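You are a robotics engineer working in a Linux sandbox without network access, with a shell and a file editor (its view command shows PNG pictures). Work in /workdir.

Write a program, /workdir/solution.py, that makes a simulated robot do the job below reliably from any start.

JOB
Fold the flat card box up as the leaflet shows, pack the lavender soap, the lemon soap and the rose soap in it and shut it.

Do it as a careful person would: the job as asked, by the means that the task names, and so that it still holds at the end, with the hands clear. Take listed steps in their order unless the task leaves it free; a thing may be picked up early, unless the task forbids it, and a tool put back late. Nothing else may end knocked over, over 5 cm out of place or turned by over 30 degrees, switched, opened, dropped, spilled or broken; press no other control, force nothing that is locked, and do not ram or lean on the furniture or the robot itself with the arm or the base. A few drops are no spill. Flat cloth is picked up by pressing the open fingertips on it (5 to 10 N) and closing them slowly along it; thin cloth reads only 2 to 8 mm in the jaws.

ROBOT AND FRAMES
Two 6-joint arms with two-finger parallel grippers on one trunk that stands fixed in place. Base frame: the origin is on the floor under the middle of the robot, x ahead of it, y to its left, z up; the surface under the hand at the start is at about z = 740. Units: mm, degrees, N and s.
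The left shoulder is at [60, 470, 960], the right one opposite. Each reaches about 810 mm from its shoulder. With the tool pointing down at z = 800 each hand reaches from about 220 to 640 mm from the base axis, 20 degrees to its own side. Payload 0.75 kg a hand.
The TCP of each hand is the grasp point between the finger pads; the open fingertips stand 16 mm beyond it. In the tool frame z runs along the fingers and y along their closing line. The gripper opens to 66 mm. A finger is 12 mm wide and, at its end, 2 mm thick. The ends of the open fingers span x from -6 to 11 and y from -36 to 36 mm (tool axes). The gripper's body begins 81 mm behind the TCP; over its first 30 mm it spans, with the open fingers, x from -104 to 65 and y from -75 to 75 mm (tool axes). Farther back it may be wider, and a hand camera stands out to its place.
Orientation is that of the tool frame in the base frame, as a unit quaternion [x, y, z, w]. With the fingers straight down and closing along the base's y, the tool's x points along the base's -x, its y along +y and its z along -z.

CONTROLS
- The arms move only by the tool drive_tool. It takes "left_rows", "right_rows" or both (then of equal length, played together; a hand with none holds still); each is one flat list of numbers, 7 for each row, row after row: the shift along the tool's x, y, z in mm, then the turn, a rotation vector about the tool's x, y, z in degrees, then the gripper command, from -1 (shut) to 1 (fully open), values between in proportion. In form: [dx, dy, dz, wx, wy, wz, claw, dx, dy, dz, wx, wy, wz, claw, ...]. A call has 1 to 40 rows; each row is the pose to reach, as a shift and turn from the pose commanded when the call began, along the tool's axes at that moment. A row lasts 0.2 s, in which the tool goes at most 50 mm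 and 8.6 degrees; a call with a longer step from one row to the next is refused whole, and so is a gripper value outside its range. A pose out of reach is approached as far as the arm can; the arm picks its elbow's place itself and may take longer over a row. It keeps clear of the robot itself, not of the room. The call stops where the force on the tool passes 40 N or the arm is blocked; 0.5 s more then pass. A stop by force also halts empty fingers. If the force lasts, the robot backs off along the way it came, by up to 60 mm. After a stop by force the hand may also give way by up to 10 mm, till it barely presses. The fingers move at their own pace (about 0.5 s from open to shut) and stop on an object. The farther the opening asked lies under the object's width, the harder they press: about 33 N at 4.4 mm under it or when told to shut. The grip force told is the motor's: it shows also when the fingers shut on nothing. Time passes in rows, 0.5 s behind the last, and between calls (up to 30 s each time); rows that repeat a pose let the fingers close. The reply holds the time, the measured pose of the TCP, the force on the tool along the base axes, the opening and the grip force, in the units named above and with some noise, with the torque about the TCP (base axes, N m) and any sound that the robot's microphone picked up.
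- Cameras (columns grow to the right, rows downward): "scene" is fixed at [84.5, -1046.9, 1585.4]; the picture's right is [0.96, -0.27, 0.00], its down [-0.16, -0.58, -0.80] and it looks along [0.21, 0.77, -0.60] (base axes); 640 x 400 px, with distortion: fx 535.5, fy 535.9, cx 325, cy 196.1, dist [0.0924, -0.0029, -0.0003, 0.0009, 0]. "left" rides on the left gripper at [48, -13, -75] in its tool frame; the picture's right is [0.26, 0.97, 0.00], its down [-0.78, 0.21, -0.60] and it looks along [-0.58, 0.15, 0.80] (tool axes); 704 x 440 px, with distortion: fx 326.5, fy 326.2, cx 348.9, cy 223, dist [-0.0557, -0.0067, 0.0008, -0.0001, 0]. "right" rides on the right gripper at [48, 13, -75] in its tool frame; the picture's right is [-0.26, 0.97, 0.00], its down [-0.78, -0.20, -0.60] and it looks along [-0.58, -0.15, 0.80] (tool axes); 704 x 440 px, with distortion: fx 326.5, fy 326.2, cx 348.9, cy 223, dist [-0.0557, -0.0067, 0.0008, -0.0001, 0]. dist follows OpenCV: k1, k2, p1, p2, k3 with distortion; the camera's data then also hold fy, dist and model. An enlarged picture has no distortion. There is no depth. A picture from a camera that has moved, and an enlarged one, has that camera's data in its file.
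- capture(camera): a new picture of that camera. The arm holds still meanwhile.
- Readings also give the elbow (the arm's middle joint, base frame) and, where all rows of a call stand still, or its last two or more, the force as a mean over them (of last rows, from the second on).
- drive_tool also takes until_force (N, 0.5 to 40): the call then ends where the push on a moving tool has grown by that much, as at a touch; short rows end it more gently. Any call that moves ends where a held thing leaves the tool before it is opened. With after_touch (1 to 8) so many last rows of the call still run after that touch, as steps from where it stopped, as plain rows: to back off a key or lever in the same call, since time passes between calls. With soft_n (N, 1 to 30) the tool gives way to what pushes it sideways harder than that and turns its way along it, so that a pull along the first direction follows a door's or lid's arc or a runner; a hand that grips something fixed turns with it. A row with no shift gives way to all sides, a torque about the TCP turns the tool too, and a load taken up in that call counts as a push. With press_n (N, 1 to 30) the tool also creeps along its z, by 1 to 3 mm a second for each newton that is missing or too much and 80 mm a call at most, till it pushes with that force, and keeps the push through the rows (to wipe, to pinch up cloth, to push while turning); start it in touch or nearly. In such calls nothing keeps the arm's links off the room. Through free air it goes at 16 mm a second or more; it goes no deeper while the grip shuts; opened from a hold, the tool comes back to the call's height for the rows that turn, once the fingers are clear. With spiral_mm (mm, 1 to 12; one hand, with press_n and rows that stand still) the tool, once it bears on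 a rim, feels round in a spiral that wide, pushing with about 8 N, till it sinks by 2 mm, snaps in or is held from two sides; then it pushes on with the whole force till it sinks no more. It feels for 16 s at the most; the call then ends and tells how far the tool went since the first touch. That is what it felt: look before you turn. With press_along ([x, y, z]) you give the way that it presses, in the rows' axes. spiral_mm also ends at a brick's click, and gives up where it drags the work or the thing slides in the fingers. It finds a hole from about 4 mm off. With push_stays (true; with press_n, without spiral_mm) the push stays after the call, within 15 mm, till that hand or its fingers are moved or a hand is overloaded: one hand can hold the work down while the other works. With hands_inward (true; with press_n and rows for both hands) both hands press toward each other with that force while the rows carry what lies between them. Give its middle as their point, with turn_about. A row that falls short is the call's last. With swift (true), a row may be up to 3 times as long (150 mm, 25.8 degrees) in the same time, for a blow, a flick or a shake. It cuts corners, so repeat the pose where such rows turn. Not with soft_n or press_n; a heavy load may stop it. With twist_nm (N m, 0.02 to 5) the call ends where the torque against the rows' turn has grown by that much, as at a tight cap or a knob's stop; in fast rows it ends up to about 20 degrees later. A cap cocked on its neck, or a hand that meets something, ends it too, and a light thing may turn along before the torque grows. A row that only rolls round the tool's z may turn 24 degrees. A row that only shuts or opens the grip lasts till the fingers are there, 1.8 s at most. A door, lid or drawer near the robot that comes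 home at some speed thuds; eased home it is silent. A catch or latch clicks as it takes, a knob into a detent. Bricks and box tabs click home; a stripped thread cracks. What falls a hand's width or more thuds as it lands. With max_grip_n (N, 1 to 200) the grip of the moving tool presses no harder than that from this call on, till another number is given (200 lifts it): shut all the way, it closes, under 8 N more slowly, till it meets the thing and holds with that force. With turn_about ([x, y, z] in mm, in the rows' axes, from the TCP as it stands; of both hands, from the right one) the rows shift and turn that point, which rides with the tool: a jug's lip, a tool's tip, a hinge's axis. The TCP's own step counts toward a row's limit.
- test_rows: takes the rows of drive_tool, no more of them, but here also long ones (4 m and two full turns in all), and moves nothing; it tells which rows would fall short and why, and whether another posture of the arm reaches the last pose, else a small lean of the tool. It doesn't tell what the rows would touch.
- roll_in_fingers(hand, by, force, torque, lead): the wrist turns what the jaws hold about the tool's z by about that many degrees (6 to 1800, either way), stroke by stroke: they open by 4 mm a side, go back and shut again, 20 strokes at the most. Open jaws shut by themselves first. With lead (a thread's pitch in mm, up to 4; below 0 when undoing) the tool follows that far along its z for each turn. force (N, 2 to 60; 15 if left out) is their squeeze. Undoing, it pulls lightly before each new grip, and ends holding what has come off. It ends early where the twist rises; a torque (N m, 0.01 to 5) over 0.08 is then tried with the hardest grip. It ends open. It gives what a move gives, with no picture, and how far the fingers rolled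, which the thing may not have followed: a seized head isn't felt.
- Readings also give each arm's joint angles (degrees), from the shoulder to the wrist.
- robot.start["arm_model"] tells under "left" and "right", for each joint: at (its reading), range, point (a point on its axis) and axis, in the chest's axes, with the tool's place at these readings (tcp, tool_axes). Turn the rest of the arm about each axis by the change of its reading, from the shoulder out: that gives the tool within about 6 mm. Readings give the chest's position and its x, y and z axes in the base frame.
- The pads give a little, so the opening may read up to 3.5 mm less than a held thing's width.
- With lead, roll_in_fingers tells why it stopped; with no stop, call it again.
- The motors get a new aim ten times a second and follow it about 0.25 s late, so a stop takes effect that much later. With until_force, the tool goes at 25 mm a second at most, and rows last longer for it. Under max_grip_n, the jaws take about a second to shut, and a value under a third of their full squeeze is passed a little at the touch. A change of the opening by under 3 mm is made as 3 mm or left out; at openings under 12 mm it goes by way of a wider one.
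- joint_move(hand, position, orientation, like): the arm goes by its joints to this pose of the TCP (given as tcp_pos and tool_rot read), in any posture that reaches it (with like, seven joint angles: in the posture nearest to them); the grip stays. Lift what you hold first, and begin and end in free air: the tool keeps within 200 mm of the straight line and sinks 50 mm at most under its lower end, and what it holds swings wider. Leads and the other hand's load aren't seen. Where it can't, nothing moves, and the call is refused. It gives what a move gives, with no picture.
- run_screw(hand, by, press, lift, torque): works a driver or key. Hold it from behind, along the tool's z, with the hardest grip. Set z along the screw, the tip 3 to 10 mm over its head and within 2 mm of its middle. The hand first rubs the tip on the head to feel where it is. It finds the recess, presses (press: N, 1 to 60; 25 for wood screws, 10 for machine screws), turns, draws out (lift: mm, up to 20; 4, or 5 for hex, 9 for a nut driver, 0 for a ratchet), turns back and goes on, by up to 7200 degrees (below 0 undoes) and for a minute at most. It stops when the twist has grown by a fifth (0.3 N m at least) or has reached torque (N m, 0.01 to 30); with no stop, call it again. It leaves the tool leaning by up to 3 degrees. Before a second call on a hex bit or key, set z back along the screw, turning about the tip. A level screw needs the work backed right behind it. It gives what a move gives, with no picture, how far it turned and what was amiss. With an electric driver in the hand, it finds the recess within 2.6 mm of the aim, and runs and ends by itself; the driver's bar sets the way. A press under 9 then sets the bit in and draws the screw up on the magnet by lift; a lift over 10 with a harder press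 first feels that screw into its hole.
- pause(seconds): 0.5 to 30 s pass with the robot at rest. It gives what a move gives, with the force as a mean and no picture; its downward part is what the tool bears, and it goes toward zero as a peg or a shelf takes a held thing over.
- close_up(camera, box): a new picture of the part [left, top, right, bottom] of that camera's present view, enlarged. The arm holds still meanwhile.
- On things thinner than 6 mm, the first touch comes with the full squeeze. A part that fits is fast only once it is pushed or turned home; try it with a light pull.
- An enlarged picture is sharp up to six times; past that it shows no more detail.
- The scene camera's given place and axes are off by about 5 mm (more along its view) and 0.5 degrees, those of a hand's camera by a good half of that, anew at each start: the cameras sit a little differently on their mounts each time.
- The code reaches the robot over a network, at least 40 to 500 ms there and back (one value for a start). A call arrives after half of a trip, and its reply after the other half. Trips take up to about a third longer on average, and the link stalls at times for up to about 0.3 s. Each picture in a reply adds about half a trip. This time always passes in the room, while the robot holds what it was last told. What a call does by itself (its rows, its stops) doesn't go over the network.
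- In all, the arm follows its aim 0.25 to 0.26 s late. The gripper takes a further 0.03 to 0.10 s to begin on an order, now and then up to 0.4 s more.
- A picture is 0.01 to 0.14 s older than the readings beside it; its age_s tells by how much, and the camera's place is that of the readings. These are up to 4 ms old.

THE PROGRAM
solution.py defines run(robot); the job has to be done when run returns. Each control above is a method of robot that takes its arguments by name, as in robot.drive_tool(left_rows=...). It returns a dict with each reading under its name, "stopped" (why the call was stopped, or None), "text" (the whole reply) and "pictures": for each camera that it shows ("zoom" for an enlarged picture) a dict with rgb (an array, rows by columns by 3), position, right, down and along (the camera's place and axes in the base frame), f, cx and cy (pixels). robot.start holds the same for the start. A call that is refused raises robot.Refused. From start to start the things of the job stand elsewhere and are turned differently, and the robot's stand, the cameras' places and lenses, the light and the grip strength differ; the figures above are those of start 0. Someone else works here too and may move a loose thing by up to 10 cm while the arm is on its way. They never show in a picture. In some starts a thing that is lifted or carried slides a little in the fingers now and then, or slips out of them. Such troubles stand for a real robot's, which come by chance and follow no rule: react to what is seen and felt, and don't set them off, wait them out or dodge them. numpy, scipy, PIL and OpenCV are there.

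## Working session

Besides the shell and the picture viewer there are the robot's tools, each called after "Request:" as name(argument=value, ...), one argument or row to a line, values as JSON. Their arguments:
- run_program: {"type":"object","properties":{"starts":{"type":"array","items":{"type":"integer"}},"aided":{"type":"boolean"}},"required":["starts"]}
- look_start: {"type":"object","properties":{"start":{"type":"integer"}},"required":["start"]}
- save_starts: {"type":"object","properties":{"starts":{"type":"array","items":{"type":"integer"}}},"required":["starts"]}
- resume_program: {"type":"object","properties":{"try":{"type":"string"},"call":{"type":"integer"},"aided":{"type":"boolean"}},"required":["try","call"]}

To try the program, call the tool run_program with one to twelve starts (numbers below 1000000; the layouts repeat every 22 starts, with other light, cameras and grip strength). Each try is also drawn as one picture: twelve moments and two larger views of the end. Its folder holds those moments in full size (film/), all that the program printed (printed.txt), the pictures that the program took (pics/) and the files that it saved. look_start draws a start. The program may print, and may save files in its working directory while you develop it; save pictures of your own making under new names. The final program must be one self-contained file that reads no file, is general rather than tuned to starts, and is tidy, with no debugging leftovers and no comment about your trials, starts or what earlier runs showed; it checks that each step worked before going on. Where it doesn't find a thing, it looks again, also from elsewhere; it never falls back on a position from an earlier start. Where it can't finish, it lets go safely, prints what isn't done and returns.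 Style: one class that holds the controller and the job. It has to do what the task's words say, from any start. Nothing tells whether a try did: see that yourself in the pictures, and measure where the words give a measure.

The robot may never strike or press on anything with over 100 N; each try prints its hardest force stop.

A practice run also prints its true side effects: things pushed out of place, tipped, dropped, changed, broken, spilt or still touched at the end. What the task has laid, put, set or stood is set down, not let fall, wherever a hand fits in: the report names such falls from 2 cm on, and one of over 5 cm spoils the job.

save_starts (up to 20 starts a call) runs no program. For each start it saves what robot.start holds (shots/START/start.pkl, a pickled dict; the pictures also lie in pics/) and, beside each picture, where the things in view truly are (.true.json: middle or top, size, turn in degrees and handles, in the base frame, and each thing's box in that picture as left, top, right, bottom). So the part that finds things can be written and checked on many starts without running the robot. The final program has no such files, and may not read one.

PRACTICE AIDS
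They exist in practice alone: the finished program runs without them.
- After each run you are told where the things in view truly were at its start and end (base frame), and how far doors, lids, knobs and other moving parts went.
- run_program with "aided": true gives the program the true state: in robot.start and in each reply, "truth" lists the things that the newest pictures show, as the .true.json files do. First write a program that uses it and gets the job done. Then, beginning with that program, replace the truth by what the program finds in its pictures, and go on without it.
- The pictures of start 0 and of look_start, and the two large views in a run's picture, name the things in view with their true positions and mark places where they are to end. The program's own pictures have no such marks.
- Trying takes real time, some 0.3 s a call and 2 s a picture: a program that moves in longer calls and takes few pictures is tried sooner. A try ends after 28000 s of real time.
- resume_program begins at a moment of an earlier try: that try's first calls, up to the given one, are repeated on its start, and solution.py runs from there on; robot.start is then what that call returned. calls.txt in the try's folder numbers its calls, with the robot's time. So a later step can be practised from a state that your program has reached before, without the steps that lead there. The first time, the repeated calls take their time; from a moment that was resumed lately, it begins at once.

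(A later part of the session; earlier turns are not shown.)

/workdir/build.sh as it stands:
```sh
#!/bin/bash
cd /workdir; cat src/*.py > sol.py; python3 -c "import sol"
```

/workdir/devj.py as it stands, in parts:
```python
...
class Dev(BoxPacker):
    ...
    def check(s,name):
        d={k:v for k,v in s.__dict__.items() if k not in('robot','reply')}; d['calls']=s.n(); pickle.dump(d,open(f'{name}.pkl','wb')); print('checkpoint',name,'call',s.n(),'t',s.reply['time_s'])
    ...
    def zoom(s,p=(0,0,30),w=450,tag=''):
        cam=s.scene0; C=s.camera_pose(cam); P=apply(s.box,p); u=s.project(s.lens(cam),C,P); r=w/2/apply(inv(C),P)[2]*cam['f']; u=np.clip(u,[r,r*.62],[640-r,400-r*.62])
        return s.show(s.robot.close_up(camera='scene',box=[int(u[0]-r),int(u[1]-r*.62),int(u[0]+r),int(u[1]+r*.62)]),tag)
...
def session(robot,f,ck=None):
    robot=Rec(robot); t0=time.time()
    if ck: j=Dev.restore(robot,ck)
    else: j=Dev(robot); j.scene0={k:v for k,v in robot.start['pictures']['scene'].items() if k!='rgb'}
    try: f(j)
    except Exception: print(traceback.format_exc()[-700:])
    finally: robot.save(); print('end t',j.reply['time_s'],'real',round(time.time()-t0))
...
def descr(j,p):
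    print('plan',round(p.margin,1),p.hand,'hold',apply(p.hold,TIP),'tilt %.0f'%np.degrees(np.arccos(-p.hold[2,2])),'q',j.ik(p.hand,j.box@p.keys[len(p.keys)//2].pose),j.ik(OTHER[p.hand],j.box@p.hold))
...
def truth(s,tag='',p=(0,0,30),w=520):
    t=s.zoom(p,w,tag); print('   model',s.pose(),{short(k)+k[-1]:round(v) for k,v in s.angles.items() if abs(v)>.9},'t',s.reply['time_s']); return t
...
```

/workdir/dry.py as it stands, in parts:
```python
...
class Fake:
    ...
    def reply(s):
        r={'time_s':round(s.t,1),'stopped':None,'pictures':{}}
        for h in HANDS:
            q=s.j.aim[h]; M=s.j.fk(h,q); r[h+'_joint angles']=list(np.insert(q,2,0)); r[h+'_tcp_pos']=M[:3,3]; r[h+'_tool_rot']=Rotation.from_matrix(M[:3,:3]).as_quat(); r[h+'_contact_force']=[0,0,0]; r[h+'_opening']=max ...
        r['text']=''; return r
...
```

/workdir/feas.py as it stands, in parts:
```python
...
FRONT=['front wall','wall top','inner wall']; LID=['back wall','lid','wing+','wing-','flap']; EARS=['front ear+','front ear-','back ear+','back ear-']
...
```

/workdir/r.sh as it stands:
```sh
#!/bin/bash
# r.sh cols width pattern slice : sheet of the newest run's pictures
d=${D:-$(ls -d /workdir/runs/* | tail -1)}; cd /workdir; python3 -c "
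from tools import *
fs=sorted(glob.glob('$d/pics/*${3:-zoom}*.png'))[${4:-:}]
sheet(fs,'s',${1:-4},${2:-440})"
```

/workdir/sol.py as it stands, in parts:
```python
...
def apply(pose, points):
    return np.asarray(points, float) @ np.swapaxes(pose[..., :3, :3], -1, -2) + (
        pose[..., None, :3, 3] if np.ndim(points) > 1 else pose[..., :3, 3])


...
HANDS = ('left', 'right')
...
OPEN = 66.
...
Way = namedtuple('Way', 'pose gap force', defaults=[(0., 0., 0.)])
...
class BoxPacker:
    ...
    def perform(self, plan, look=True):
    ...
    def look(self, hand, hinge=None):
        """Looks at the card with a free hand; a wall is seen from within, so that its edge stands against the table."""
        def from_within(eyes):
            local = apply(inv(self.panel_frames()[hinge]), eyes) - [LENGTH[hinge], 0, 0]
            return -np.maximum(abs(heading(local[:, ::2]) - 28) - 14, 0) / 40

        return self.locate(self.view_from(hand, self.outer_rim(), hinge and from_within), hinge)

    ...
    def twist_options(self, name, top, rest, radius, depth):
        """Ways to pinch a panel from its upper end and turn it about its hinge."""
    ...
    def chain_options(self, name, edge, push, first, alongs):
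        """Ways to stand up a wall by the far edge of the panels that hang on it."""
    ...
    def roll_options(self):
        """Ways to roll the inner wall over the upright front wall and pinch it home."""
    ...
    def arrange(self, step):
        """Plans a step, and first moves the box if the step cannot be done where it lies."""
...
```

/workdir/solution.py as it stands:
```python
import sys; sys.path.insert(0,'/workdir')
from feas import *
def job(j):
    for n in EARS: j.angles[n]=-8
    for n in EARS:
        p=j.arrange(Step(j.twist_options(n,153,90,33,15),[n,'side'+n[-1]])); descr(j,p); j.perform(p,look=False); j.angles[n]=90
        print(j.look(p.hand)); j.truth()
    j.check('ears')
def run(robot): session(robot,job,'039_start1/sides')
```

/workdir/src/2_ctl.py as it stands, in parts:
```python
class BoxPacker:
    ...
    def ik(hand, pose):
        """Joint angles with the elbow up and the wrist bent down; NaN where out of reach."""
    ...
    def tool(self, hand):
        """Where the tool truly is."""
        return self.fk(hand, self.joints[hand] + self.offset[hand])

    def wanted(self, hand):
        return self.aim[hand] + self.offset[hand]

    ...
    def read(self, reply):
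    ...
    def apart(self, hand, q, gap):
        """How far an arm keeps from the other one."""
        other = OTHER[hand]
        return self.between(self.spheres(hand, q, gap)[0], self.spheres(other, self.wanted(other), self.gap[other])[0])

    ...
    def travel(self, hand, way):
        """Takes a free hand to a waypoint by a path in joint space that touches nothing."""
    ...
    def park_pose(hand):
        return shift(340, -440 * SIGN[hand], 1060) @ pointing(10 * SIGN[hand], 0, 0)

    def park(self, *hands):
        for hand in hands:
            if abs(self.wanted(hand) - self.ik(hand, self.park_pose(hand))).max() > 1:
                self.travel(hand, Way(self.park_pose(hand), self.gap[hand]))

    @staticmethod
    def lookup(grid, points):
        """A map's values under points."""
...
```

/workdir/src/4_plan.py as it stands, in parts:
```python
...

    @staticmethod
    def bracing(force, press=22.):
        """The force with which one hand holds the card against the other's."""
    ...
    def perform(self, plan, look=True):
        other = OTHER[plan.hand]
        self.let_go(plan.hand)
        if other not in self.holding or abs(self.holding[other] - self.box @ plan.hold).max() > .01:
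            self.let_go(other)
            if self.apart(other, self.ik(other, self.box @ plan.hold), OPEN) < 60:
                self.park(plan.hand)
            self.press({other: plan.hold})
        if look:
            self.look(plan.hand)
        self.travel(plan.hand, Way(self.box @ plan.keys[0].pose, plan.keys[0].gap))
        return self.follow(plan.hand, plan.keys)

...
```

View /workdir/start0/pics/000_scene.png

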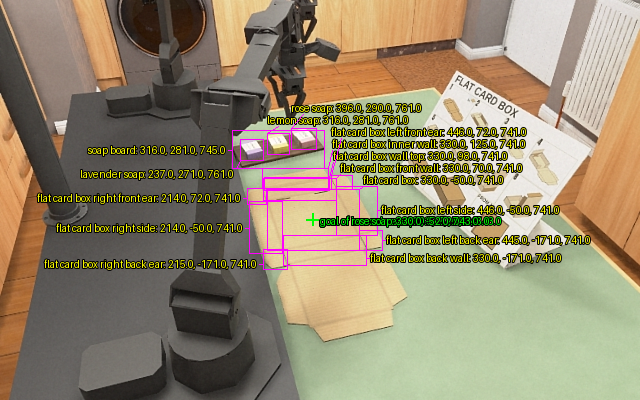

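```bash
cd /workdir && export OMP_NUM_THREADS=1 OPENBLAS_NUM_THREADS=1 && ./build.sh && time python3 dry.py
```

```text
carry left [ 340. -120.] -20.91634668569331
plan 10.0 right hold [-60.  60.   3.] tilt 7 q [42.7 62.4 39.8 12.  89.3 39.3] [ 62.   59.4  50.4   6.9  70.6 -28.4]
(None, 0)
   model [ 340.  -120.   742.5  -20.9] {'s+': 85, 's-': 85, 'fe+': 90, 'fe-': -8, 'be+': -8, 'be-': -8} t 46.8
plan 10.0 left hold [ 60. -60.   3.] tilt 2 q [64.5 48.8 64.9 -4.  62.7 22.5] [ 41.2  31.7 106.3  -1.2  40.7 156.1]
  File "/workdir/solution.py", line 6, in job
    p=j.arrange(Step(j.twist_options(n,153,90,33,15),[n,'side'+n[-1]])); descr(j,p); j.perform(p,look=False); j.angles[n]=90
                                                                                     ~~~~~~~~~^^^^^^^^^^^^^^
  File "/workdir/sol.py", line 863, in perform
    self.park(plan.hand)
    ~~~~~~~~~^^^^^^^^^^^
  File "/workdir/sol.py", line 469, in park
    self.travel(hand, Way(self.park_pose(hand), self.gap[hand]))
    ~~~~~~~~~~~^^^^^^^^^^^^^^^^^^^^^^^^^^^^^^^^^^^^^^^^^^^^^^^^^
  File "/workdir/sol.py", line 453, in travel
    raise Trouble(f'the {hand} hand finds no free path')
sol.Trouble: the left hand finds no free path

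end t 49.8 real 1
real	0m1.852s
user	0m1.785s
sys	0m0.060s
```

View /workdir/runs/039_start1/pics/187_zoom.png

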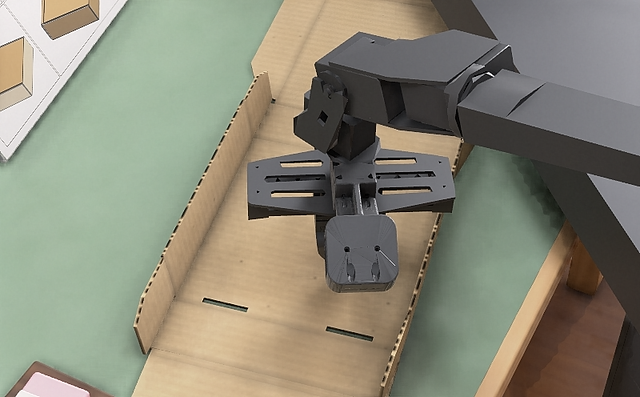

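```bash
cd /workdir && export OMP_NUM_THREADS=1 OPENBLAS_NUM_THREADS=1 && python3 - <<'E'
import re
p='src/2_ctl.py'; s=open(p).read()
old=s[s.index("    def park(self, *hands):"):s.index("    @staticmethod\n    def lookup")]
new='''    def park(self, *hands):
        """Takes hands out of the way, the higher one first."""
        for hand in sorted(hands, key=lambda hand: -self.tool(hand)[2, 3]):
            if abs(self.wanted(hand) - self.ik(hand, self.park_pose(hand))).max() > 1:
                self.travel(hand, Way(self.park_pose(hand), self.gap[hand]))

'''
s=s.replace(old,new); open(p,'w').write(s)
p='src/4_plan.py'; s=open(p).read()
s=s.replace('''            if self.apart(other, self.ik(other, self.box @ plan.hold), OPEN) < 60:
                self.park(plan.hand)
''','''            if min(self.apart(other, np.array([self.wanted(other), self.ik(other, self.box @ plan.hold)]), OPEN)) < 60:
                self.park(*HANDS if self.tool(other)[2, 3] > self.tool(plan.hand)[2, 3] else [plan.hand])
''')
open(p,'w').write(s)
E
./build.sh && time python3 dry.py
```

```text
carry left [ 340. -120.] -20.91634668569331
plan 10.0 right hold [-60.  60.   3.] tilt 7 q [42.7 62.4 39.8 12.  89.3 39.3] [ 62.   59.4  50.4   6.9  70.6 -28.4]
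(None, 0)
   model [ 340.  -120.   742.5  -20.9] {'s+': 85, 's-': 85, 'fe+': 90, 'fe-': -8, 'be+': -8, 'be-': -8} t 46.8
plan 10.0 left hold [ 60. -60.   3.] tilt 2 q [64.5 48.8 64.9 -4.  62.7 22.5] [ 41.2  31.7 106.3  -1.2  40.7 156.1]
(None, 0)
   model [ 340.  -120.   742.5  -20.9] {'s+': 85, 's-': 85, 'fe+': 90, 'fe-': 90, 'be+': -8, 'be-': -8} t 87.0
plan 10.0 right hold [-30.  60.   3.] tilt 9 q [ 36.5  27.6 105.9   5.3  49.2  76.7] [ 65.8  65.3  38.9  -9.2  75.4 -54.5]
(None, 0)
   model [ 340.  -120.   742.5  -20.9] {'s+': 85, 's-': 85, 'fe+': 90, 'fe-': 90, 'be+': 90, 'be-': -8} t 127.4
carry left [ 385. -100.] -8.91634668569331
plan 8.4 right hold [30. 30.  3.] tilt 21 q [ 52.6  23.9 112.6  -6.9  41.2  43.8] [53.2 65.8 39.9 11.9 56.7 47.6]
(None, 0)
   model [ 385.  -100.   742.5   -8.9] {'s+': 85, 's-': 85, 'fe+': 90, 'fe-': 90, 'be+': 90, 'be-': 90} t 169.6
end t 169.6 real 7
real	0m7.478s
user	0m7.418s
sys	0m0.056s
```

```bash
cd /workdir && export OMP_NUM_THREADS=1 OPENBLAS_NUM_THREADS=1 && cat > solution.py <<'E'
import sys; sys.path.insert(0,'/workdir')
from feas import *
def nt(s,hand,key,extra):
    d=apply(inv(s.box)@s.tool(hand),TIP)-apply(key.pose,TIP)
    print('   ',{k:round(v) for k,v in key.angles.items()},'err',d,'F',np.array(s.reply[hand+'_contact_force'])@s.box[:3,:3],'gap',s.reply[hand+'_opening'])
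    s.zoom(apply(key.pose,TIP),260)
Dev.note=nt
def job(j):
    for n in EARS: j.angles[n]=-8
    for n in EARS:
        p=j.arrange(Step(j.twist_options(n,153,90,33,15),[n,'side'+n[-1]])); descr(j,p); j.perform(p,look=True); j.angles[n]=90
        print(j.look(p.hand)); j.truth()
    j.check('ears')
def run(robot): session(robot,job,'039_start1/sides')
E
python3 dry.py | tail -3
```

```text
(None, 0)
   model [ 385.  -100.   742.5   -8.9] {'s+': 85, 's-': 85, 'fe+': 90, 'fe-': 90, 'be+': 90, 'be-': 90} t 169.6
end t 169.6 real 7
```

Request:
resume_program(
  try="039_start1",
  call=105,
  aided=true,
)

```text
start 1: the program ran to its end; ended at 564 s after 78 calls; force stops 0; side effects: soap box is still touched; picture: runs/040_start1/film.png
truly, at the start (base frame, mm): flat card box middle [339.0, -127.0, 741.0], turned 135.0 degrees; lavender soap middle [496.0, 158.0, 761.0], turned -131.0 degrees; flat card box inside top [338.0, -129.0, 743.0], turned 135.0 degrees; lemon soap middle [553.0, 102.0, 761.0], turned -136.0 degrees; rose soap middle [610.0, 46.0, 761.0], turned -130.0 degrees; flat card box left side middle [421.0, -209.0, 741.0], turned to 0.0 degrees (shut 90.0, open 0.0); flat card box left back ear middle [336.0, -294.0, 741.0], turned to 0.0 degrees (shut 90.0, open 0.0); flat card box left front ear middle [507.0, -123.0, 741.0], turned to -0.0 degrees (shut 90.0, open 0.0); flat card box back wall middle [254.0, -213.0, 741.0], turned to -0.0 degrees (shut 90.0, open 0.0); flat card box right front ear middle [344.0, 41.0, 741.0], turned to -0.0 degrees (shut 90.0, open 0.0); flat card box front wall middle [425.0, -42.0, 741.0], turned to -0.0 degrees (shut 90.0, open 0.0); card box leaflet middle [556.0, -477.0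, 873.0], turned -126.0 degrees; flat card box left lid wing middle [245.0, -372.0, 741.0], turned to 0.0 degrees (shut 90.0, open 0.0); flat card box wall top middle [444.0, -23.0, 741.0], turned to -0.0 degrees (shut 90.0, open 0.0); flat card box inner wall middle [463.0, -4.0, 741.0], turned to 0.0 degrees (shut 90.0, open 0.0); flat card box right side middle [257.0, -46.0, 741.0], turned to 0.0 degrees (shut 90.0, open 0.0)
truly, at the end (base frame, mm): flat card box middle [386.0, -124.0, 741.0], turned 170.0 degrees; lavender soap middle [496.0, 158.0, 761.0], turned -131.0 degrees; flat card box inside top [386.0, -126.0, 743.0], turned 170.0 degrees; lemon soap middle [553.0, 102.0, 761.0], turned -136.0 degrees; rose soap middle [610.0, 46.0, 761.0], turned -130.0 degrees; flat card box front wall middle [407.0, -5.0, 742.0], turned to 0.1 degrees (shut 90.0, open 0.0); flat card box right front ear middle [338.0, -21.0, 768.0], turned to 89.4 degrees (shut 90.0, open 0.0); flat card box left front ear middle [466.0, -41.0, 768.0], turned to 86.5 degrees (shut 90.0, open 0.0); flat card box right side middle [294.0, -109.0, 766.0], turned to 84.6 degrees (shut 90.0, open 0.0); flat card box left side middle [479.0, -140.0, 766.0], turned to 84.0 degrees (shut 90.0, open 0.0); flat card box wall top middle [411.0, 22.0, 742.0], turned to -0.0 degrees (shut 90.0, open 0.0); flat card box inner wall middle [416.0, 48.0, 742.0], turned to -0.0 degrees (shut 90.0, open 0.0); flat card box left back ear middle [437.0, -227.0, 768.0], turned to 90.1 degrees (shut 90.0, open 0.0); flat card box right back ear middle [305.0, -205.0, 768.0], turned to 89.7 degrees (shut 90.0, open 0.0); flat card box back wall middle [366.0, -243.0, 741.0], turned to 0.1 degrees (shut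 90.0, open 0.0); soap board middle [553.0, 102.0, 745.0], turned -134.0 degrees
truly, parts that move: flat card box left side turns from 90 (shut) to 0 (open) degrees: 0 at the start, 0 to 143.2 on the way, 84 at the end; flat card box left back ear turns from 90 (shut) to 0 (open) degrees: 0 at the start, -6.5 to 153.3 on the way, 90.1 at the end; flat card box left front ear turns from 90 (shut) to 0 (open) degrees: -0 at the start, -19.4 to 147.8 on the way, 86.5 at the end; flat card box back wall turns from 90 (shut) to 0 (open) degrees: -0 at the start, -0 to 0.3 on the way, 0.1 at the end; flat card box right front ear turns from 90 (shut) to 0 (open) degrees: -0 at the start, -24.7 to 152.7 on the way, 89.4 at the end; flat card box front wall turns from 90 (shut) to 0 (open) degrees: -0 at the start, -0 to 0.4 on the way, 0.1 at the end; flat card box left lid wing turns from 90 (shut) to 0 (open) degrees: 0 at the start, 0 to 0.2 on the way, 0.2 at the end; flat card box wall top turns from 90 (shut) to 0 (open) degrees: -0 at the start, -0 to -0 on the way, -0 at the end
uth  [342.0, -121.0, 741.0] 159.0 0 {'lfe': 87, 'rs': 85, 'rfe': -10, 'ls': 84, 'rbe': -10, 'lbe': -6}
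89
  truth  [342.0, -121.0, 741.0] 159.0 0 {'rs': 85, 'rfe': -10, 'lfe': 87, 'ls': 84, 'rbe': -10, 'lbe': -6}
   model [ 340.8 -121.2  742.5  -21.4] {'s+': 85, 's-': 85, 'fe+': 90, 'fe-': -8, 'be+': -8, 'be-': -8} t 360.3
plan 10.0 left hold [ 30. -60.   3.] tilt 1 q [64.3 49.1 64.2 -3.9 62.9 21.9] [ 43.9  30.8 108.2   1.   40.5  49.8]
    {'front ear-': 153} err [-1.3 -0.4 -1.2] F [ 5.8 -8.  -3.4] gap 1.9
  truth  [343.0, -121.0, 741.0] 159.0 0 {'rfe': 152, 'rs': 86, 'lbe': -6, 'ls': 84, 'rbe': -10, 'lfe': 87}
    {'front ear-': 90} err [ 0.1  0.3 -1.3] F [ 0.9 -1.3 -5.5] gap 22.6
  truth  [343.0, -121.0, 741.0] 159.0 0 {'rfe': 90, 'lbe': -6, 'ls': 84, 'rs': 85, 'lfe': 87, 'rbe': -10}
113
  truth  [343.0, -121.0, 741.0] 159.0 0 {'lbe': -6, 'ls': 84, 'rs': 85, 'rbe': -10, 'lfe': 87, 'rfe': 90}
   model [ 341.3 -120.2  742.5  -21.6] {'s+': 85, 's-': 85, 'fe+': 90, 'fe-': 90, 'be+': -8, 'be-': -8} t 416.1
plan 10.0 right hold [-60.  30.   3.] tilt 0 q [ 36.4  27.5 106.    5.3  49.1  77.2] [ 66.2  64.9  39.    0.   76.1 131.8]
    {'back ear+': 153} err [-0.4  0.1  0.1] F [-6.2 -7.7  3.6] gap 1.9
  truth  [343.0, -121.0, 741.0] 159.0 0 {'lbe': 153, 'rs': 85, 'rfe': 90, 'ls': 85, 'lfe': 87, 'rbe': -10}
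    {'back ear+': 90} err [0.9 1.3 2. ] F [-1.5 -0.9 -4.9] gap 21.8
  truth  [343.0, -121.0, 741.0] 159.0 0 {'rs': 85, 'rfe': 90, 'lbe': 90, 'ls': 84, 'lfe': 87, 'rbe': -10}
115
  truth  [343.0, -121.0, 741.0] 159.0 0 {'rs': 85, 'rfe': 90, 'lfe': 87, 'rbe': -10, 'ls': 84, 'lbe': 90}
   model [ 340.5 -118.   742.5  -21.4] {'s+': 85, 's-': 85, 'fe+': 90, 'fe-': 90, 'be+': 90, 'be-': -8} t 484.9
carry left [ 385. -120.] -9.433876675779974
plan 9.3 right hold [ 0. 30.  3.] tilt 28 q [ 50.5  21.6 117.   -7.1  39.1  42.6] [56.  59.1 56.  16.7 40.1 70.2]
    {'back ear-': 153} err [ 0.3  0.2 -0.7] F [-2.3 -8.   0.7] gap 1.9
  truth  [386.0, -124.0, 741.0] 170.0 0 {'rbe': 153, 'rs': 85, 'rfe': 90, 'lfe': 86, 'ls': 84, 'lbe': 90}
    {'back ear-': 90} err [0.4 1.4 1.6] F [-0.6 -0.7 -5. ] gap 21.8
  truth  [386.0, -124.0, 741.0] 170.0 0 {'rbe': 90, 'rfe': 90, 'lfe': 86, 'rs': 85, 'ls': 84, 'lbe': 90}
176
  truth  [386.0, -124.0, 741.0] 170.0 0 {'rfe': 89, 'lfe': 86, 'rs': 85, 'ls': 84, 'lbe': 90, 'rbe': 90}
   model [ 384.8 -123.4  742.5   -9.6] {'s+': 85, 's-': 85, 'fe+': 90, 'fe-': 90, 'be+': 90, 'be-': 90} t 561.8
checkpoint ears call 183 t 561.8
end t 561.8 real 620
```

```bash
cd /workdir && export OMP_NUM_THREADS=1 OPENBLAS_NUM_THREADS=1 && cat > solution.py <<'E'
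import sys; sys.path.insert(0,'/workdir')
from feas import *
def nt(s,hand,key,extra):
    d=apply(inv(s.box)@s.tool(hand),TIP)-apply(key.pose,TIP)
    print('   ',{k:round(v) for k,v in key.angles.items()},'err',d,'extra %.1f'%extra,'F',np.array(s.reply[hand+'_contact_force'])@s.box[:3,:3],'gap',s.reply[hand+'_opening'])
    s.zoom((0,110,30),340)
Dev.note=nt
def job(j):
    p=j.arrange(Step(j.chain_options('front wall',100.8,8,34,(-76,-25,0,25,76)),FRONT)); descr(j,p); j.perform(p,look=True); j.angles['front wall']=58
    print(j.look(p.hand,'front wall')); j.truth()
    j.check('front')
    p=j.arrange(Step(j.roll_options(),FRONT+EARS[:2])); descr(j,p); j.perform(p,look=False); j.angles.update(dict.fromkeys(FRONT,90))
    print(j.look(p.hand)); j.truth()
    j.check('roll')
def run(robot): session(robot,job,'040_start1/ears')
E
python3 dry.py | tail -12
```

```text
    {'front wall': 90, 'wall top': 15, 'inner wall': 15} err [-0. -0. -0.] extra -0.0 F [0. 0. 0.] gap 46.0
    {'front wall': 90, 'wall top': 30, 'inner wall': 30} err [0. 0. 0.] extra 0.0 F [0. 0. 0.] gap 46.0
    {'front wall': 90, 'wall top': 45, 'inner wall': 45} err [-0. -0.  0.] extra 0.0 F [0. 0. 0.] gap 46.0
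    {'front wall': 90, 'wall top': 56, 'inner wall': 56} err [-0. -0.  0.] extra 0.0 F [0. 0. 0.] gap 43.01334479996143
    {'front wall': 90, 'wall top': 67, 'inner wall': 67} err [-0. -0. -0.] extra 0.0 F [0. 0. 0.] gap 36.21888056754128
    {'front wall': 90, 'wall top': 78, 'inner wall': 78} err [ 0. -0.  0.] extra 0.0 F [0. 0. 0.] gap 25.606100694116915
    {'front wall': 90, 'wall top': 90, 'inner wall': 90} err [-0. -0. -0.] extra 0.0 F [0. 0. 0.] gap 11.500000000000004
    {'front wall': 90, 'wall top': 90, 'inner wall': 90} err [-0. -0.  0.] extra 0.0 F [0. 0. 0.] gap 2.5
    {'front wall': 90, 'wall top': 90, 'inner wall': 90} err [ 0. -0. -0.] extra 0.0 F [0. 0. 0.] gap 30.0
(None, 0)
   model [ 384.8 -123.4  742.5   -9.6] {'s+': 85, 's-': 85, 'fe+': 90, 'fe-': 90, 'be+': 90, 'be-': 90, 'fwl': 90, 'wtp': 90, 'iwl': 90} t 69.8
end t 69.8 real 1
```

Request:
resume_program(
  try="040_start1",
  call=183,
  aided=true,
)

```text
start 1: the program ran to its end; ended at 681 s after 53 calls; force stops 0; side effects: soap box is still touched; picture: runs/041_start1/film.png
truly, at the start (base frame, mm): flat card box middle [339.0, -127.0, 741.0], turned 135.0 degrees; lavender soap middle [496.0, 158.0, 761.0], turned -131.0 degrees; flat card box inside top [338.0, -129.0, 743.0], turned 135.0 degrees; lemon soap middle [553.0, 102.0, 761.0], turned -136.0 degrees; rose soap middle [610.0, 46.0, 761.0], turned -130.0 degrees; flat card box left side middle [421.0, -209.0, 741.0], turned to 0.0 degrees (shut 90.0, open 0.0); flat card box left back ear middle [336.0, -294.0, 741.0], turned to 0.0 degrees (shut 90.0, open 0.0); flat card box left front ear middle [507.0, -123.0, 741.0], turned to -0.0 degrees (shut 90.0, open 0.0); flat card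 box back wall middle [254.0, -213.0, 741.0], turned to -0.0 degrees (shut 90.0, open 0.0); flat card box right front ear middle [344.0, 41.0, 741.0], turned to -0.0 degrees (shut 90.0, open 0.0); flat card box front wall middle [425.0, -42.0, 741.0], turned to -0.0 degrees (shut 90.0, open 0.0); card box leaflet middle [556.0, -477.0, 873.0], turned -126.0 degrees; flat card box left lid wing middle [245.0, -372.0, 741.0], turned to 0.0 degrees (shut 90.0, open 0.0); flat card box wall top middle [444.0, -23.0, 741.0], turned to -0.0 degrees (shut 90.0, open 0.0); flat card box inner wall middle [463.0, -4.0, 741.0], turned to 0.0 degrees (shut 90.0, open 0.0); flat card box right side middle [257.0, -46.0, 741.0], turned to 0.0 degrees (shut 90.0, open 0.0)
truly, at the end (base frame, mm): flat card box middle [388.0, -125.0, 741.0], turned 170.0 degrees; lavender soap middle [496.0, 158.0, 761.0], turned -131.0 degrees; flat card box inside top [388.0, -126.0, 743.0], turned 170.0 degrees; lemon soap middle [553.0, 102.0, 761.0], turned -136.0 degrees; rose soap middle [610.0, 46.0, 761.0], turned -130.0 degrees; flat card box left back ear middle [439.0, -228.0, 769.0], turned to 90.0 degrees (shut 90.0, open 0.0); flat card box left side middle [481.0, -141.0, 765.0], turned to 82.3 degrees (shut 90.0, open 0.0); flat card box back wall middle [367.0, -244.0, 742.0], turned to 0.3 degrees (shut 90.0, open 0.0); flat card box right back ear middle [306.0, -205.0, 768.0], turned to 89.6 degrees (shut 90.0, open 0.0); flat card box left front ear middle [472.0, -35.0, 769.0], turned to 70.6 degrees (shut 90.0, open 0.0); flat card box right side middle [296.0, -108.0, 766.0], turned to 84.5 degrees (shut 90.0, open 0.0); flat card box right front ear middle [341.0,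 -21.0, 768.0], turned to 89.3 degrees (shut 90.0, open 0.0); flat card box left lid wing middle [450.0, -379.0, 742.0], turned to 0.2 degrees (shut 90.0, open 0.0); flat card box lid middle [347.0, -357.0, 742.0], turned to -0.3 degrees (shut 90.0, open 0.0); flat card box front wall middle [409.0, -6.0, 742.0], turned to 1.7 degrees (shut 90.0, open 0.0); flat card box wall top middle [414.0, 21.0, 743.0], turned to -0.0 degrees (shut 90.0, open 0.0)
truly, parts that move: flat card box left side turns from 90 (shut) to 0 (open) degrees: 0 at the start, 0 to 92.1 on the way, 82.3 at the end; flat card box left back ear turns from 90 (shut) to 0 (open) degrees: 0 at the start, -6.5 to 153.3 on the way, 90 at the end; flat card box left front ear turns from 90 (shut) to 0 (open) degrees: -0 at the start, -6.5 to 147.8 on the way, 70.6 at the end; flat card box back wall turns from 90 (shut) to 0 (open) degrees: -0 at the start, -0 to 0.3 on the way, 0.3 at the end; flat card box right front ear turns from 90 (shut) to 0 (open) degrees: -0 at the start, -10.2 to 152.7 on the way, 89.3 at the end; flat card box front wall turns from 90 (shut) to 0 (open) degrees: -0 at the start, -0 to 8.7 on the way, 1.7 at the end; flat card box left lid wing turns from 90 (shut) to 0 (open) degrees: 0 at the start, 0 to 0.3 on the way, 0.2 at the end; flat card box wall top turns from 90 (shut) to 0 (open) degrees: -0 at the start, -0.1 to 9.5 on the way, -0 at the end
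 wall': 90, 'wall top': 15, 'inner wall': 15} err [-21.4 -22.   -4.9] extra -2.0 F [-8.1 11.5  2.1] gap 45.9
  truth  [387.0, -125.0, 741.0] 170.0 0 {'lbe': 90, 'ls': 84, 'lfe': 86, 'fw': 2, 'rfe': 89, 'rbe': 90, 'iw': -1, 'rs': 85}
    {'front wall': 90, 'wall top': 30, 'inner wall': 30} err [-16.5 -12.  -10.3] extra -2.0 F [-9.4 12.8  2.6] gap 45.9
  truth  [387.0, -125.0, 741.0] 170.0 0 {'lbe': 90, 'ls': 84, 'lfe': 86, 'fw': 2, 'rfe': 89, 'iw': -1, 'rbe': 90, 'rs': 85}
    {'front wall': 90, 'wall top': 45, 'inner wall': 45} err [ -9.   -3.4 -11.2] extra -2.0 F [-9.8 11.7  4.9] gap 45.9
  truth  [387.0, -125.0, 741.0] 170.0 0 {'lbe': 90, 'lfe': 88, 'ls': 84, 'fw': 2, 'rfe': 89, 'iw': -1, 'rbe': 90, 'rs': 85}
    {'front wall': 90, 'wall top': 56, 'inner wall': 56} err [-14.3  -9.6  -5.4] extra -2.0 F [-4.1 -0.2  7.9] gap 42.9
  truth  [387.0, -125.0, 741.0] 170.0 0 {'lbe': 90, 'lfe': 95, 'ls': 92, 'fw': 2, 'rfe': 89, 'iw': -1, 'rs': 85, 'rbe': 90}
    {'front wall': 90, 'wall top': 67, 'inner wall': 67} err [-13.5 -13.    5.7] extra -0.1 F [-6.4 -3.1 15.2] gap 36.6
  truth  [387.0, -125.0, 741.0] 170.0 0 {'lbe': 90, 'lfe': 98, 'ls': 92, 'fw': 2, 'rfe': 89, 'iw': -1, 'rs': 84, 'rbe': 90}
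    {'front wall': 90, 'wall top': 78, 'inner wall': 78} err [-12.5 -17.4  13.7] extra 4.6 F [-1.4 -6.8  9.7] gap 26.3
  truth  [387.0, -125.0, 741.0] 170.0 0 {'lbe': 90, 'lfe': 102, 'ls': 92, 'fw': 2, 'rfe': 89, 'iw': -1, 'rbe': 90, 'rs': 84}
    {'front wall': 90, 'wall top': 90, 'inner wall': 90} err [-11.4 -22.   17.4] extra 8.0 F [ 1.7 -9.4  8.4] gap 10.7
  truth  [387.0, -125.0, 741.0] 170.0 0 {'lbe': 90, 'lfe': 108, 'ls': 92, 'fw': 2, 'rfe': 89, 'iw': -1, 'rbe': 90, 'rs': 84}
    {'front wall': 90, 'wall top': 90, 'inner wall': 90} err [ -9.9 -19.9  17.2] extra 8.0 F [-12.7   9.4  10.1] gap 0.0
  truth  [388.0, -125.0, 741.0] 170.0 0 {'lbe': 90, 'lfe': 112, 'ls': 92, 'fw': 2, 'rfe': 89, 'iw': -1, 'rbe': 90, 'rs': 84}
    {'front wall': 90, 'wall top': 90, 'inner wall': 90} err [-0.7 -0.6 -2.2] extra 8.0 F [ 2.6 -3.7 -4.8] gap 30.0
  truth  [388.0, -125.0, 741.0] 170.0 0 {'lbe': 90, 'ls': 82, 'lfe': 71, 'fw': 2, 'rfe': 89, 'iw': -1, 'rbe': 90, 'rs': 84}
163
  truth  [388.0, -125.0, 741.0] 170.0 0 {'lbe': 90, 'ls': 82, 'rbe': 90, 'lfe': 71, 'rs': 84, 'rfe': 89, 'fw': 2}
   model [ 385.2 -123.7  742.5  -10.1] {'s+': 85, 's-': 85, 'fe+': 90, 'fe-': 90, 'be+': 90, 'be-': 90, 'fwl': 90, 'wtp': 90, 'iwl': 90} t 678.3
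checkpoint roll call 236 t 678.3
end t 678.3 real 248
```

```bash
cd /workdir && head -24 runs/041_start1/printed.txt | cut -c1-220; ./r.sh 3 520 zoom 0:9
```

```text
plan 10.0 left hold [-25. -60.   3.] tilt 3 q [  49.2   46.    77.2    5.8   53.1 -143.7] [ 43.3  31.7 106.3   4.2  41.4  84.2]
    {'front wall': 0} err [-1.4  2.5 -2.2] extra 0.0 F [-5.7  5.6  2.8] gap 45.9
  truth  [387.0, -125.0, 741.0] 170.0 0 {'rbe': 90, 'rs': 85, 'lbe': 90, 'rfe': 89, 'lfe': 86, 'ls': 84}
    {'front wall': 0} err [-0.1  0.3 -0.4] extra 0.0 F [-8.7  9.3  7.2] gap 46.2
  truth  [387.0, -125.0, 741.0] 170.0 0 {'rbe': 90, 'rs': 85, 'rfe': 89, 'lbe': 90, 'lfe': 86, 'ls': 84}
    {'front wall': 0} err [ 0.7 -0.2 -0.3] extra 0.0 F [-2.9 11.8  4.1] gap 47.4
  truth  [387.0, -125.0, 741.0] 170.0 0 {'rbe': 90, 'rfe': 89, 'rs': 85, 'lbe': 90, 'lfe': 86, 'ls': 84}
    {'front wall': 17} err [ 0.9 -1.6  0.2] extra -0.3 F [-0.7  8.6 -4.1] gap 47.4
  truth  [387.0, -125.0, 741.0] 170.0 0 {'iw': 9, 'wt': 10, 'rbe': 90, 'fw': 9, 'rfe': 89, 'rs': 85, 'lbe': 90, 'lfe': 86, 'ls': 84}
    {'front wall': 34} err [-16.6 -23.6   0.8] extra -2.0 F [-1.2  0.3 -4.4] gap 45.9
  truth  [387.0, -125.0, 741.0] 170.0 0 {'rbe': 90, 'rfe': 89, 'fw': 1, 'rs': 85, 'iw': -1, 'lbe': 90, 'lfe': 86, 'ls': 84}
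    {'front wall': 34} err [-0.6 -0.5 -2.3] extra -2.0 F [ 9.8 -9.1 -4.3] gap 45.9
  truth  [387.0, -125.0, 741.0] 170.0 0 {'rbe': 90, 'iw': -1, 'fw': 1, 'rs': 85, 'rfe': 89, 'lbe': 90, 'lfe': 86, 'ls': 84}
    {'front wall': 55} err [-1.4 -0.2 -2.8] extra -2.0 F [  8.7 -10.1  -1.9] gap 45.9
  truth  [387.0, -125.0, 741.0] 170.0 0 {'rbe': 90, 'rs': 85, 'lbe': 90, 'rfe': 89, 'iw': -1, 'fw': 2, 'ls': 84, 'lfe': 86}
175
  truth  [387.0, -125.0, 741.0] 170.0 0 {'rbe': 90, 'rs': 85, 'lbe': 90, 'ls': 84, 'rfe': 89, 'lfe': 86, 'fw': 2}
   model [ 385.3 -124.   742.5   -9.6] {'s+': 85, 's-': 85, 'fe+': 90, 'fe-': 90, 'be+': 90, 'be-': 90, 'fwl': 58} t 625.1
checkpoint front call 209 t 625.1
plan 10.0 left hold [ 60. -60.   3.] tilt 5 q [ 62.9  58.2  53.2 -35.8  51.8  71.7] [38.5 39.3 90.9 -6.6 49.5 60.3]
    {'front wall': 90, 'wall top': 15, 'inner wall': 15} err [-21.4 -22.   -4.9] extra -2.0 F [-8.1 11.5  2.1] gap 45.9
  truth  [387.0, -125.0, 741.0] 170.0 0 {'lbe': 90, 'ls': 84, 'lfe': 86, 'fw': 2, 'rfe': 89, 'rbe': 90, 'iw': -1, 'rs': 85}
    {'front wall': 90, 'wall top': 30, 'inner wall': 30} err [-16.5 -12.  -10.3] extra -2.0 F [-9.4 12.8  2.6] gap 45.9
  truth  [387.0, -125.0, 741.0] 170.0 0 {'lbe': 90, 'ls': 84, 'lfe': 86, 'fw': 2, 'rfe': 89, 'iw': -1, 'rbe': 90, 'rs': 85}
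```

View /workdir/v/s.png

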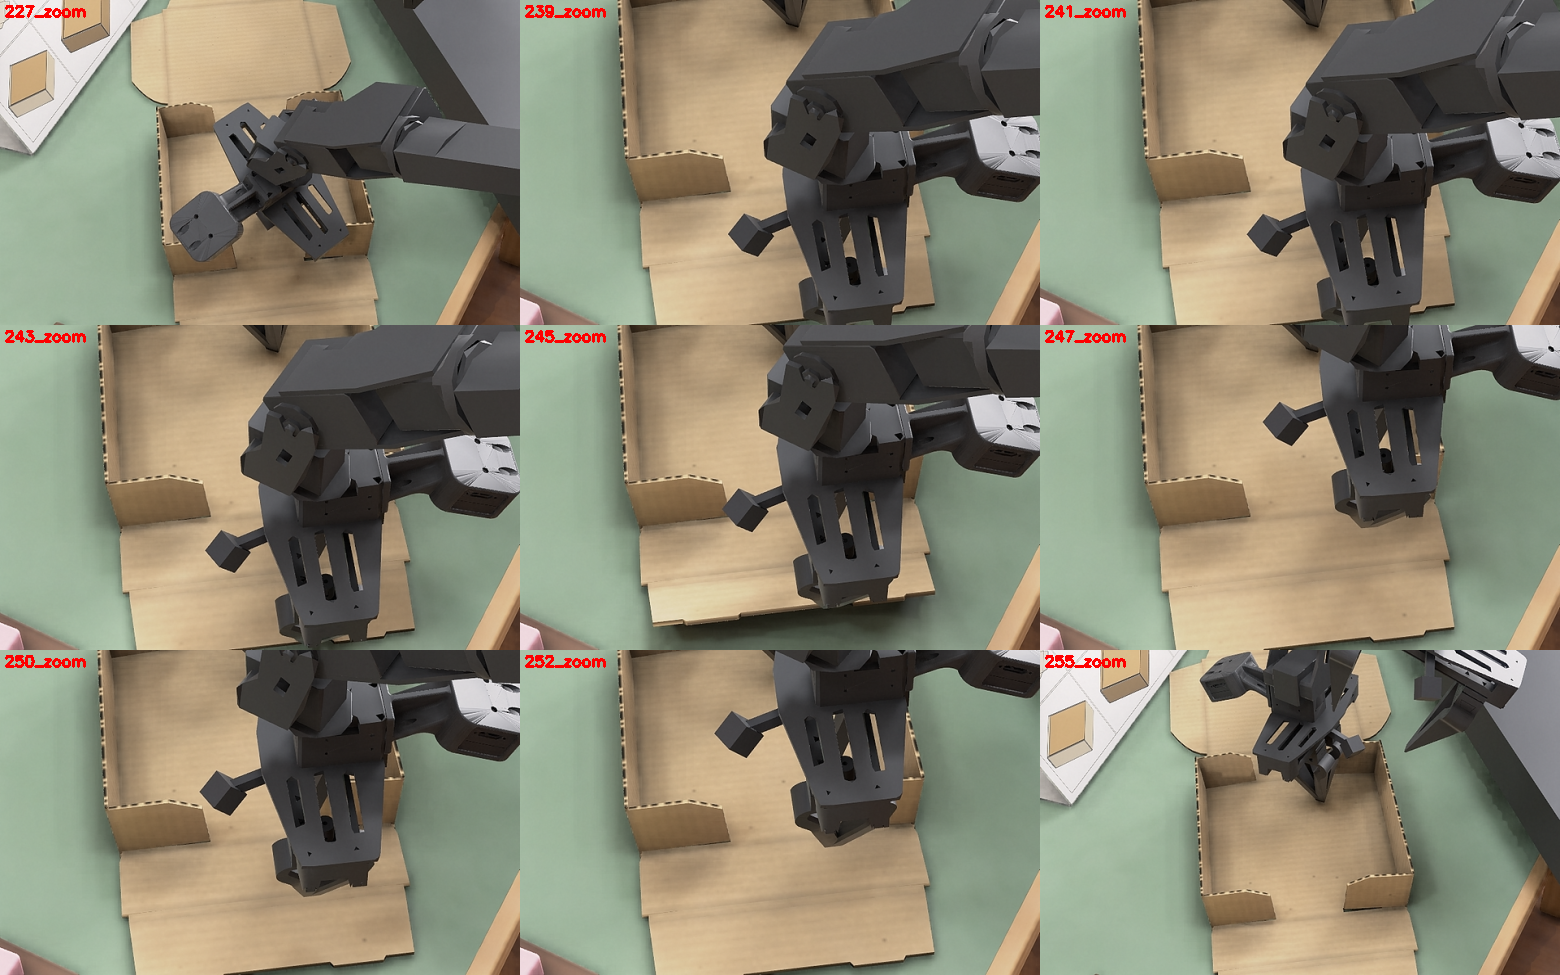

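```bash
cd /workdir && cut -c1-400 runs/039_start1/printed.txt; grep -c . runs/041_start1/calls.txt; sed -n 186,200p runs/041_start1/calls.txt | cut -c1-200
```

```text
plan 10.0 right hold [-40.  40.   3.] tilt 35 q [ 33.6  43.3  83.2   7.2  54.9 -15.6] [  73.5   56.8   63.7  -41.5   51.2 -149. ]
 13:-0/-0/15 26:-14/-2/9 14:1/-2/16 32:3/-0/19 55:1/0/11 78:1/0/10 100:-4/-1/10 122:-5/-2/6 145:4/-0/13 145:1/0/13128
  truth  [339.0, -128.0, 741.0] 135.0 0 {'ls': 84, 'lfe': -6, 'lbe': -6}
   model [ 336.8 -127.8  742.5  -45.2] {'s+': 85} t 193.8
carry right [355. -80.] -33.17812885957705
plan 10.0 left hold [20. 40.  3.] tilt 33 q [ 65.4  41.7  86.5  -4.4  46.8 125. ] [39.8 42.9 92.8 51.1 36.5 59.3]
 13:4/2/17 26:3/3/17 14:-2/2/16 32:-3/1/10 55:-6/-1/9 78:-4/-2/14 100:-2/-2/15 122:-0/-2/14 145:4/2/20 145:1/3/1982
  truth  [359.0, -82.0, 741.0] 147.0 0 {'ls': 84, 'lfe': -6, 'rs': 85, 'rfe': -10, 'lbe': -6, 'rbe': -10}
   model [356.9 -81.9 742.5 -32.9] {'s+': 85, 's-': 85} t 285.0
checkpoint sides call 105 t 285.0
plan 10.0 right hold [-30. -60.   3.] tilt 16 q [ 46.3  45.5  73.8   6.4  39.2 -15. ] [ 70.5  64.3  41.7  -9.   60.8 -14. ]
 126:-10/-2/14 148:-6/-2/14 148:-7/-2/1396
  truth  [359.0, -81.0, 741.0] 147.0 0 {'rs': 85, 'rbe': -10, 'ls': 84, 'lbe': -6, 'rfe': -10, 'lfe': 1}
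   model [356.  -81.2 742.5 -32.6] {'s+': 85, 's-': 85, 'fe+': 90} t 326.5
plan 10.0 left hold [ 30. -60.   3.] tilt 1 q [55.9 47.2 67.5 -0.  65.3 23.3] [ 47.7  34.8  99.9   0.7  46.  157. ]
 126:27/5/37 148:-30/-2/9 148:-14/-2/6123
  truth  [362.0, -86.0, 741.0] 146.0 0 {'lbe': -6, 'ls': 84, 'rbe': -10, 'rs': 85, 'lfe': 1}
   model [360.  -85.  742.5 -34.1] {'s+': 85, 's-': 85, 'fe+': 90, 'fe-': 90} t 372.3
plan 10.0 right hold [-30.  30.   3.] tilt 3 q [ 42.5  26.4 107.4  -0.   46.2  76.6] [ 60.2  61.4  46.2   0.   69.5 135.5]
 126:-3/-2/28 148:-8/-2/31 148:-9/-2/27110
  truth  [364.0, -84.0, 741.0] 146.0 0 {'rs': 85, 'fw': 1, 'rfe': 3, 'ls': 84, 'rbe': -10}
   model [362.3 -82.7 742.5 -33.7] {'s+': 85, 's-': 85, 'fe+': 90, 'fe-': 90, 'be+': 90} t 413.8
carry left [ 370. -100.] -9.748488060172184
plan 10.0 right hold [-0. 60.  3.] tilt 5 q [ 50.2  22.2 115.1  -0.   42.7  60.3] [ 57.1  63.9  41.2   2.2  70.4 166.7]
 126:4/2/35  ! 469.8 stopped in row 2 (right hand): the force on the tool passed its limit at 40 N (the readings are from after the stop); the commanded pose is now the measured one {}
                                                   ~~~~~~~~~^^^
  File "/workdir/sol.py", line 868, in perform
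    return self.follow(plan.hand, plan.keys)
           ~~~~~~~~~~~^^^^^^^^^^^^^^^^^^^^^^
  File "/workdir/sol.py", line 844, in follow
    self.move(paths, speed=key.speed)
    ~~~~~~~~~^^^^^^^^^^^^^^^^^^^^^^^^
  File "/workdir/sol.py", line 309, in move
    self.play(rows, **options)
    ~~~~~~~~~^^^^^^^^^^^^^^^^^
  File "/workdir/sol.py", line 342, in play
    raise Trouble(self.reply['stopped'] or short[0])
sol.Trouble: stopped in row 2 (right hand): the force on the tool passed its limit at 40 N (the readings are from after the stop); the commanded pose is now the measured one

end t 469.8 real 936
236
186 576.1 s drive_tool
187 579.5 s drive_tool
188 580.9 s drive_tool
189 583.8 s drive_tool
190 588.8 s drive_tool
191 589.3 s capture
192 595.9 s drive_tool
193 597.7 s drive_tool
194 598.2 s close_up
195 599.8 s drive_tool
196 600.4 s close_up
197 603.0 s drive_tool
198 603.6 s close_up
199 606.4 s drive_tool
200 606.9 s close_up
```

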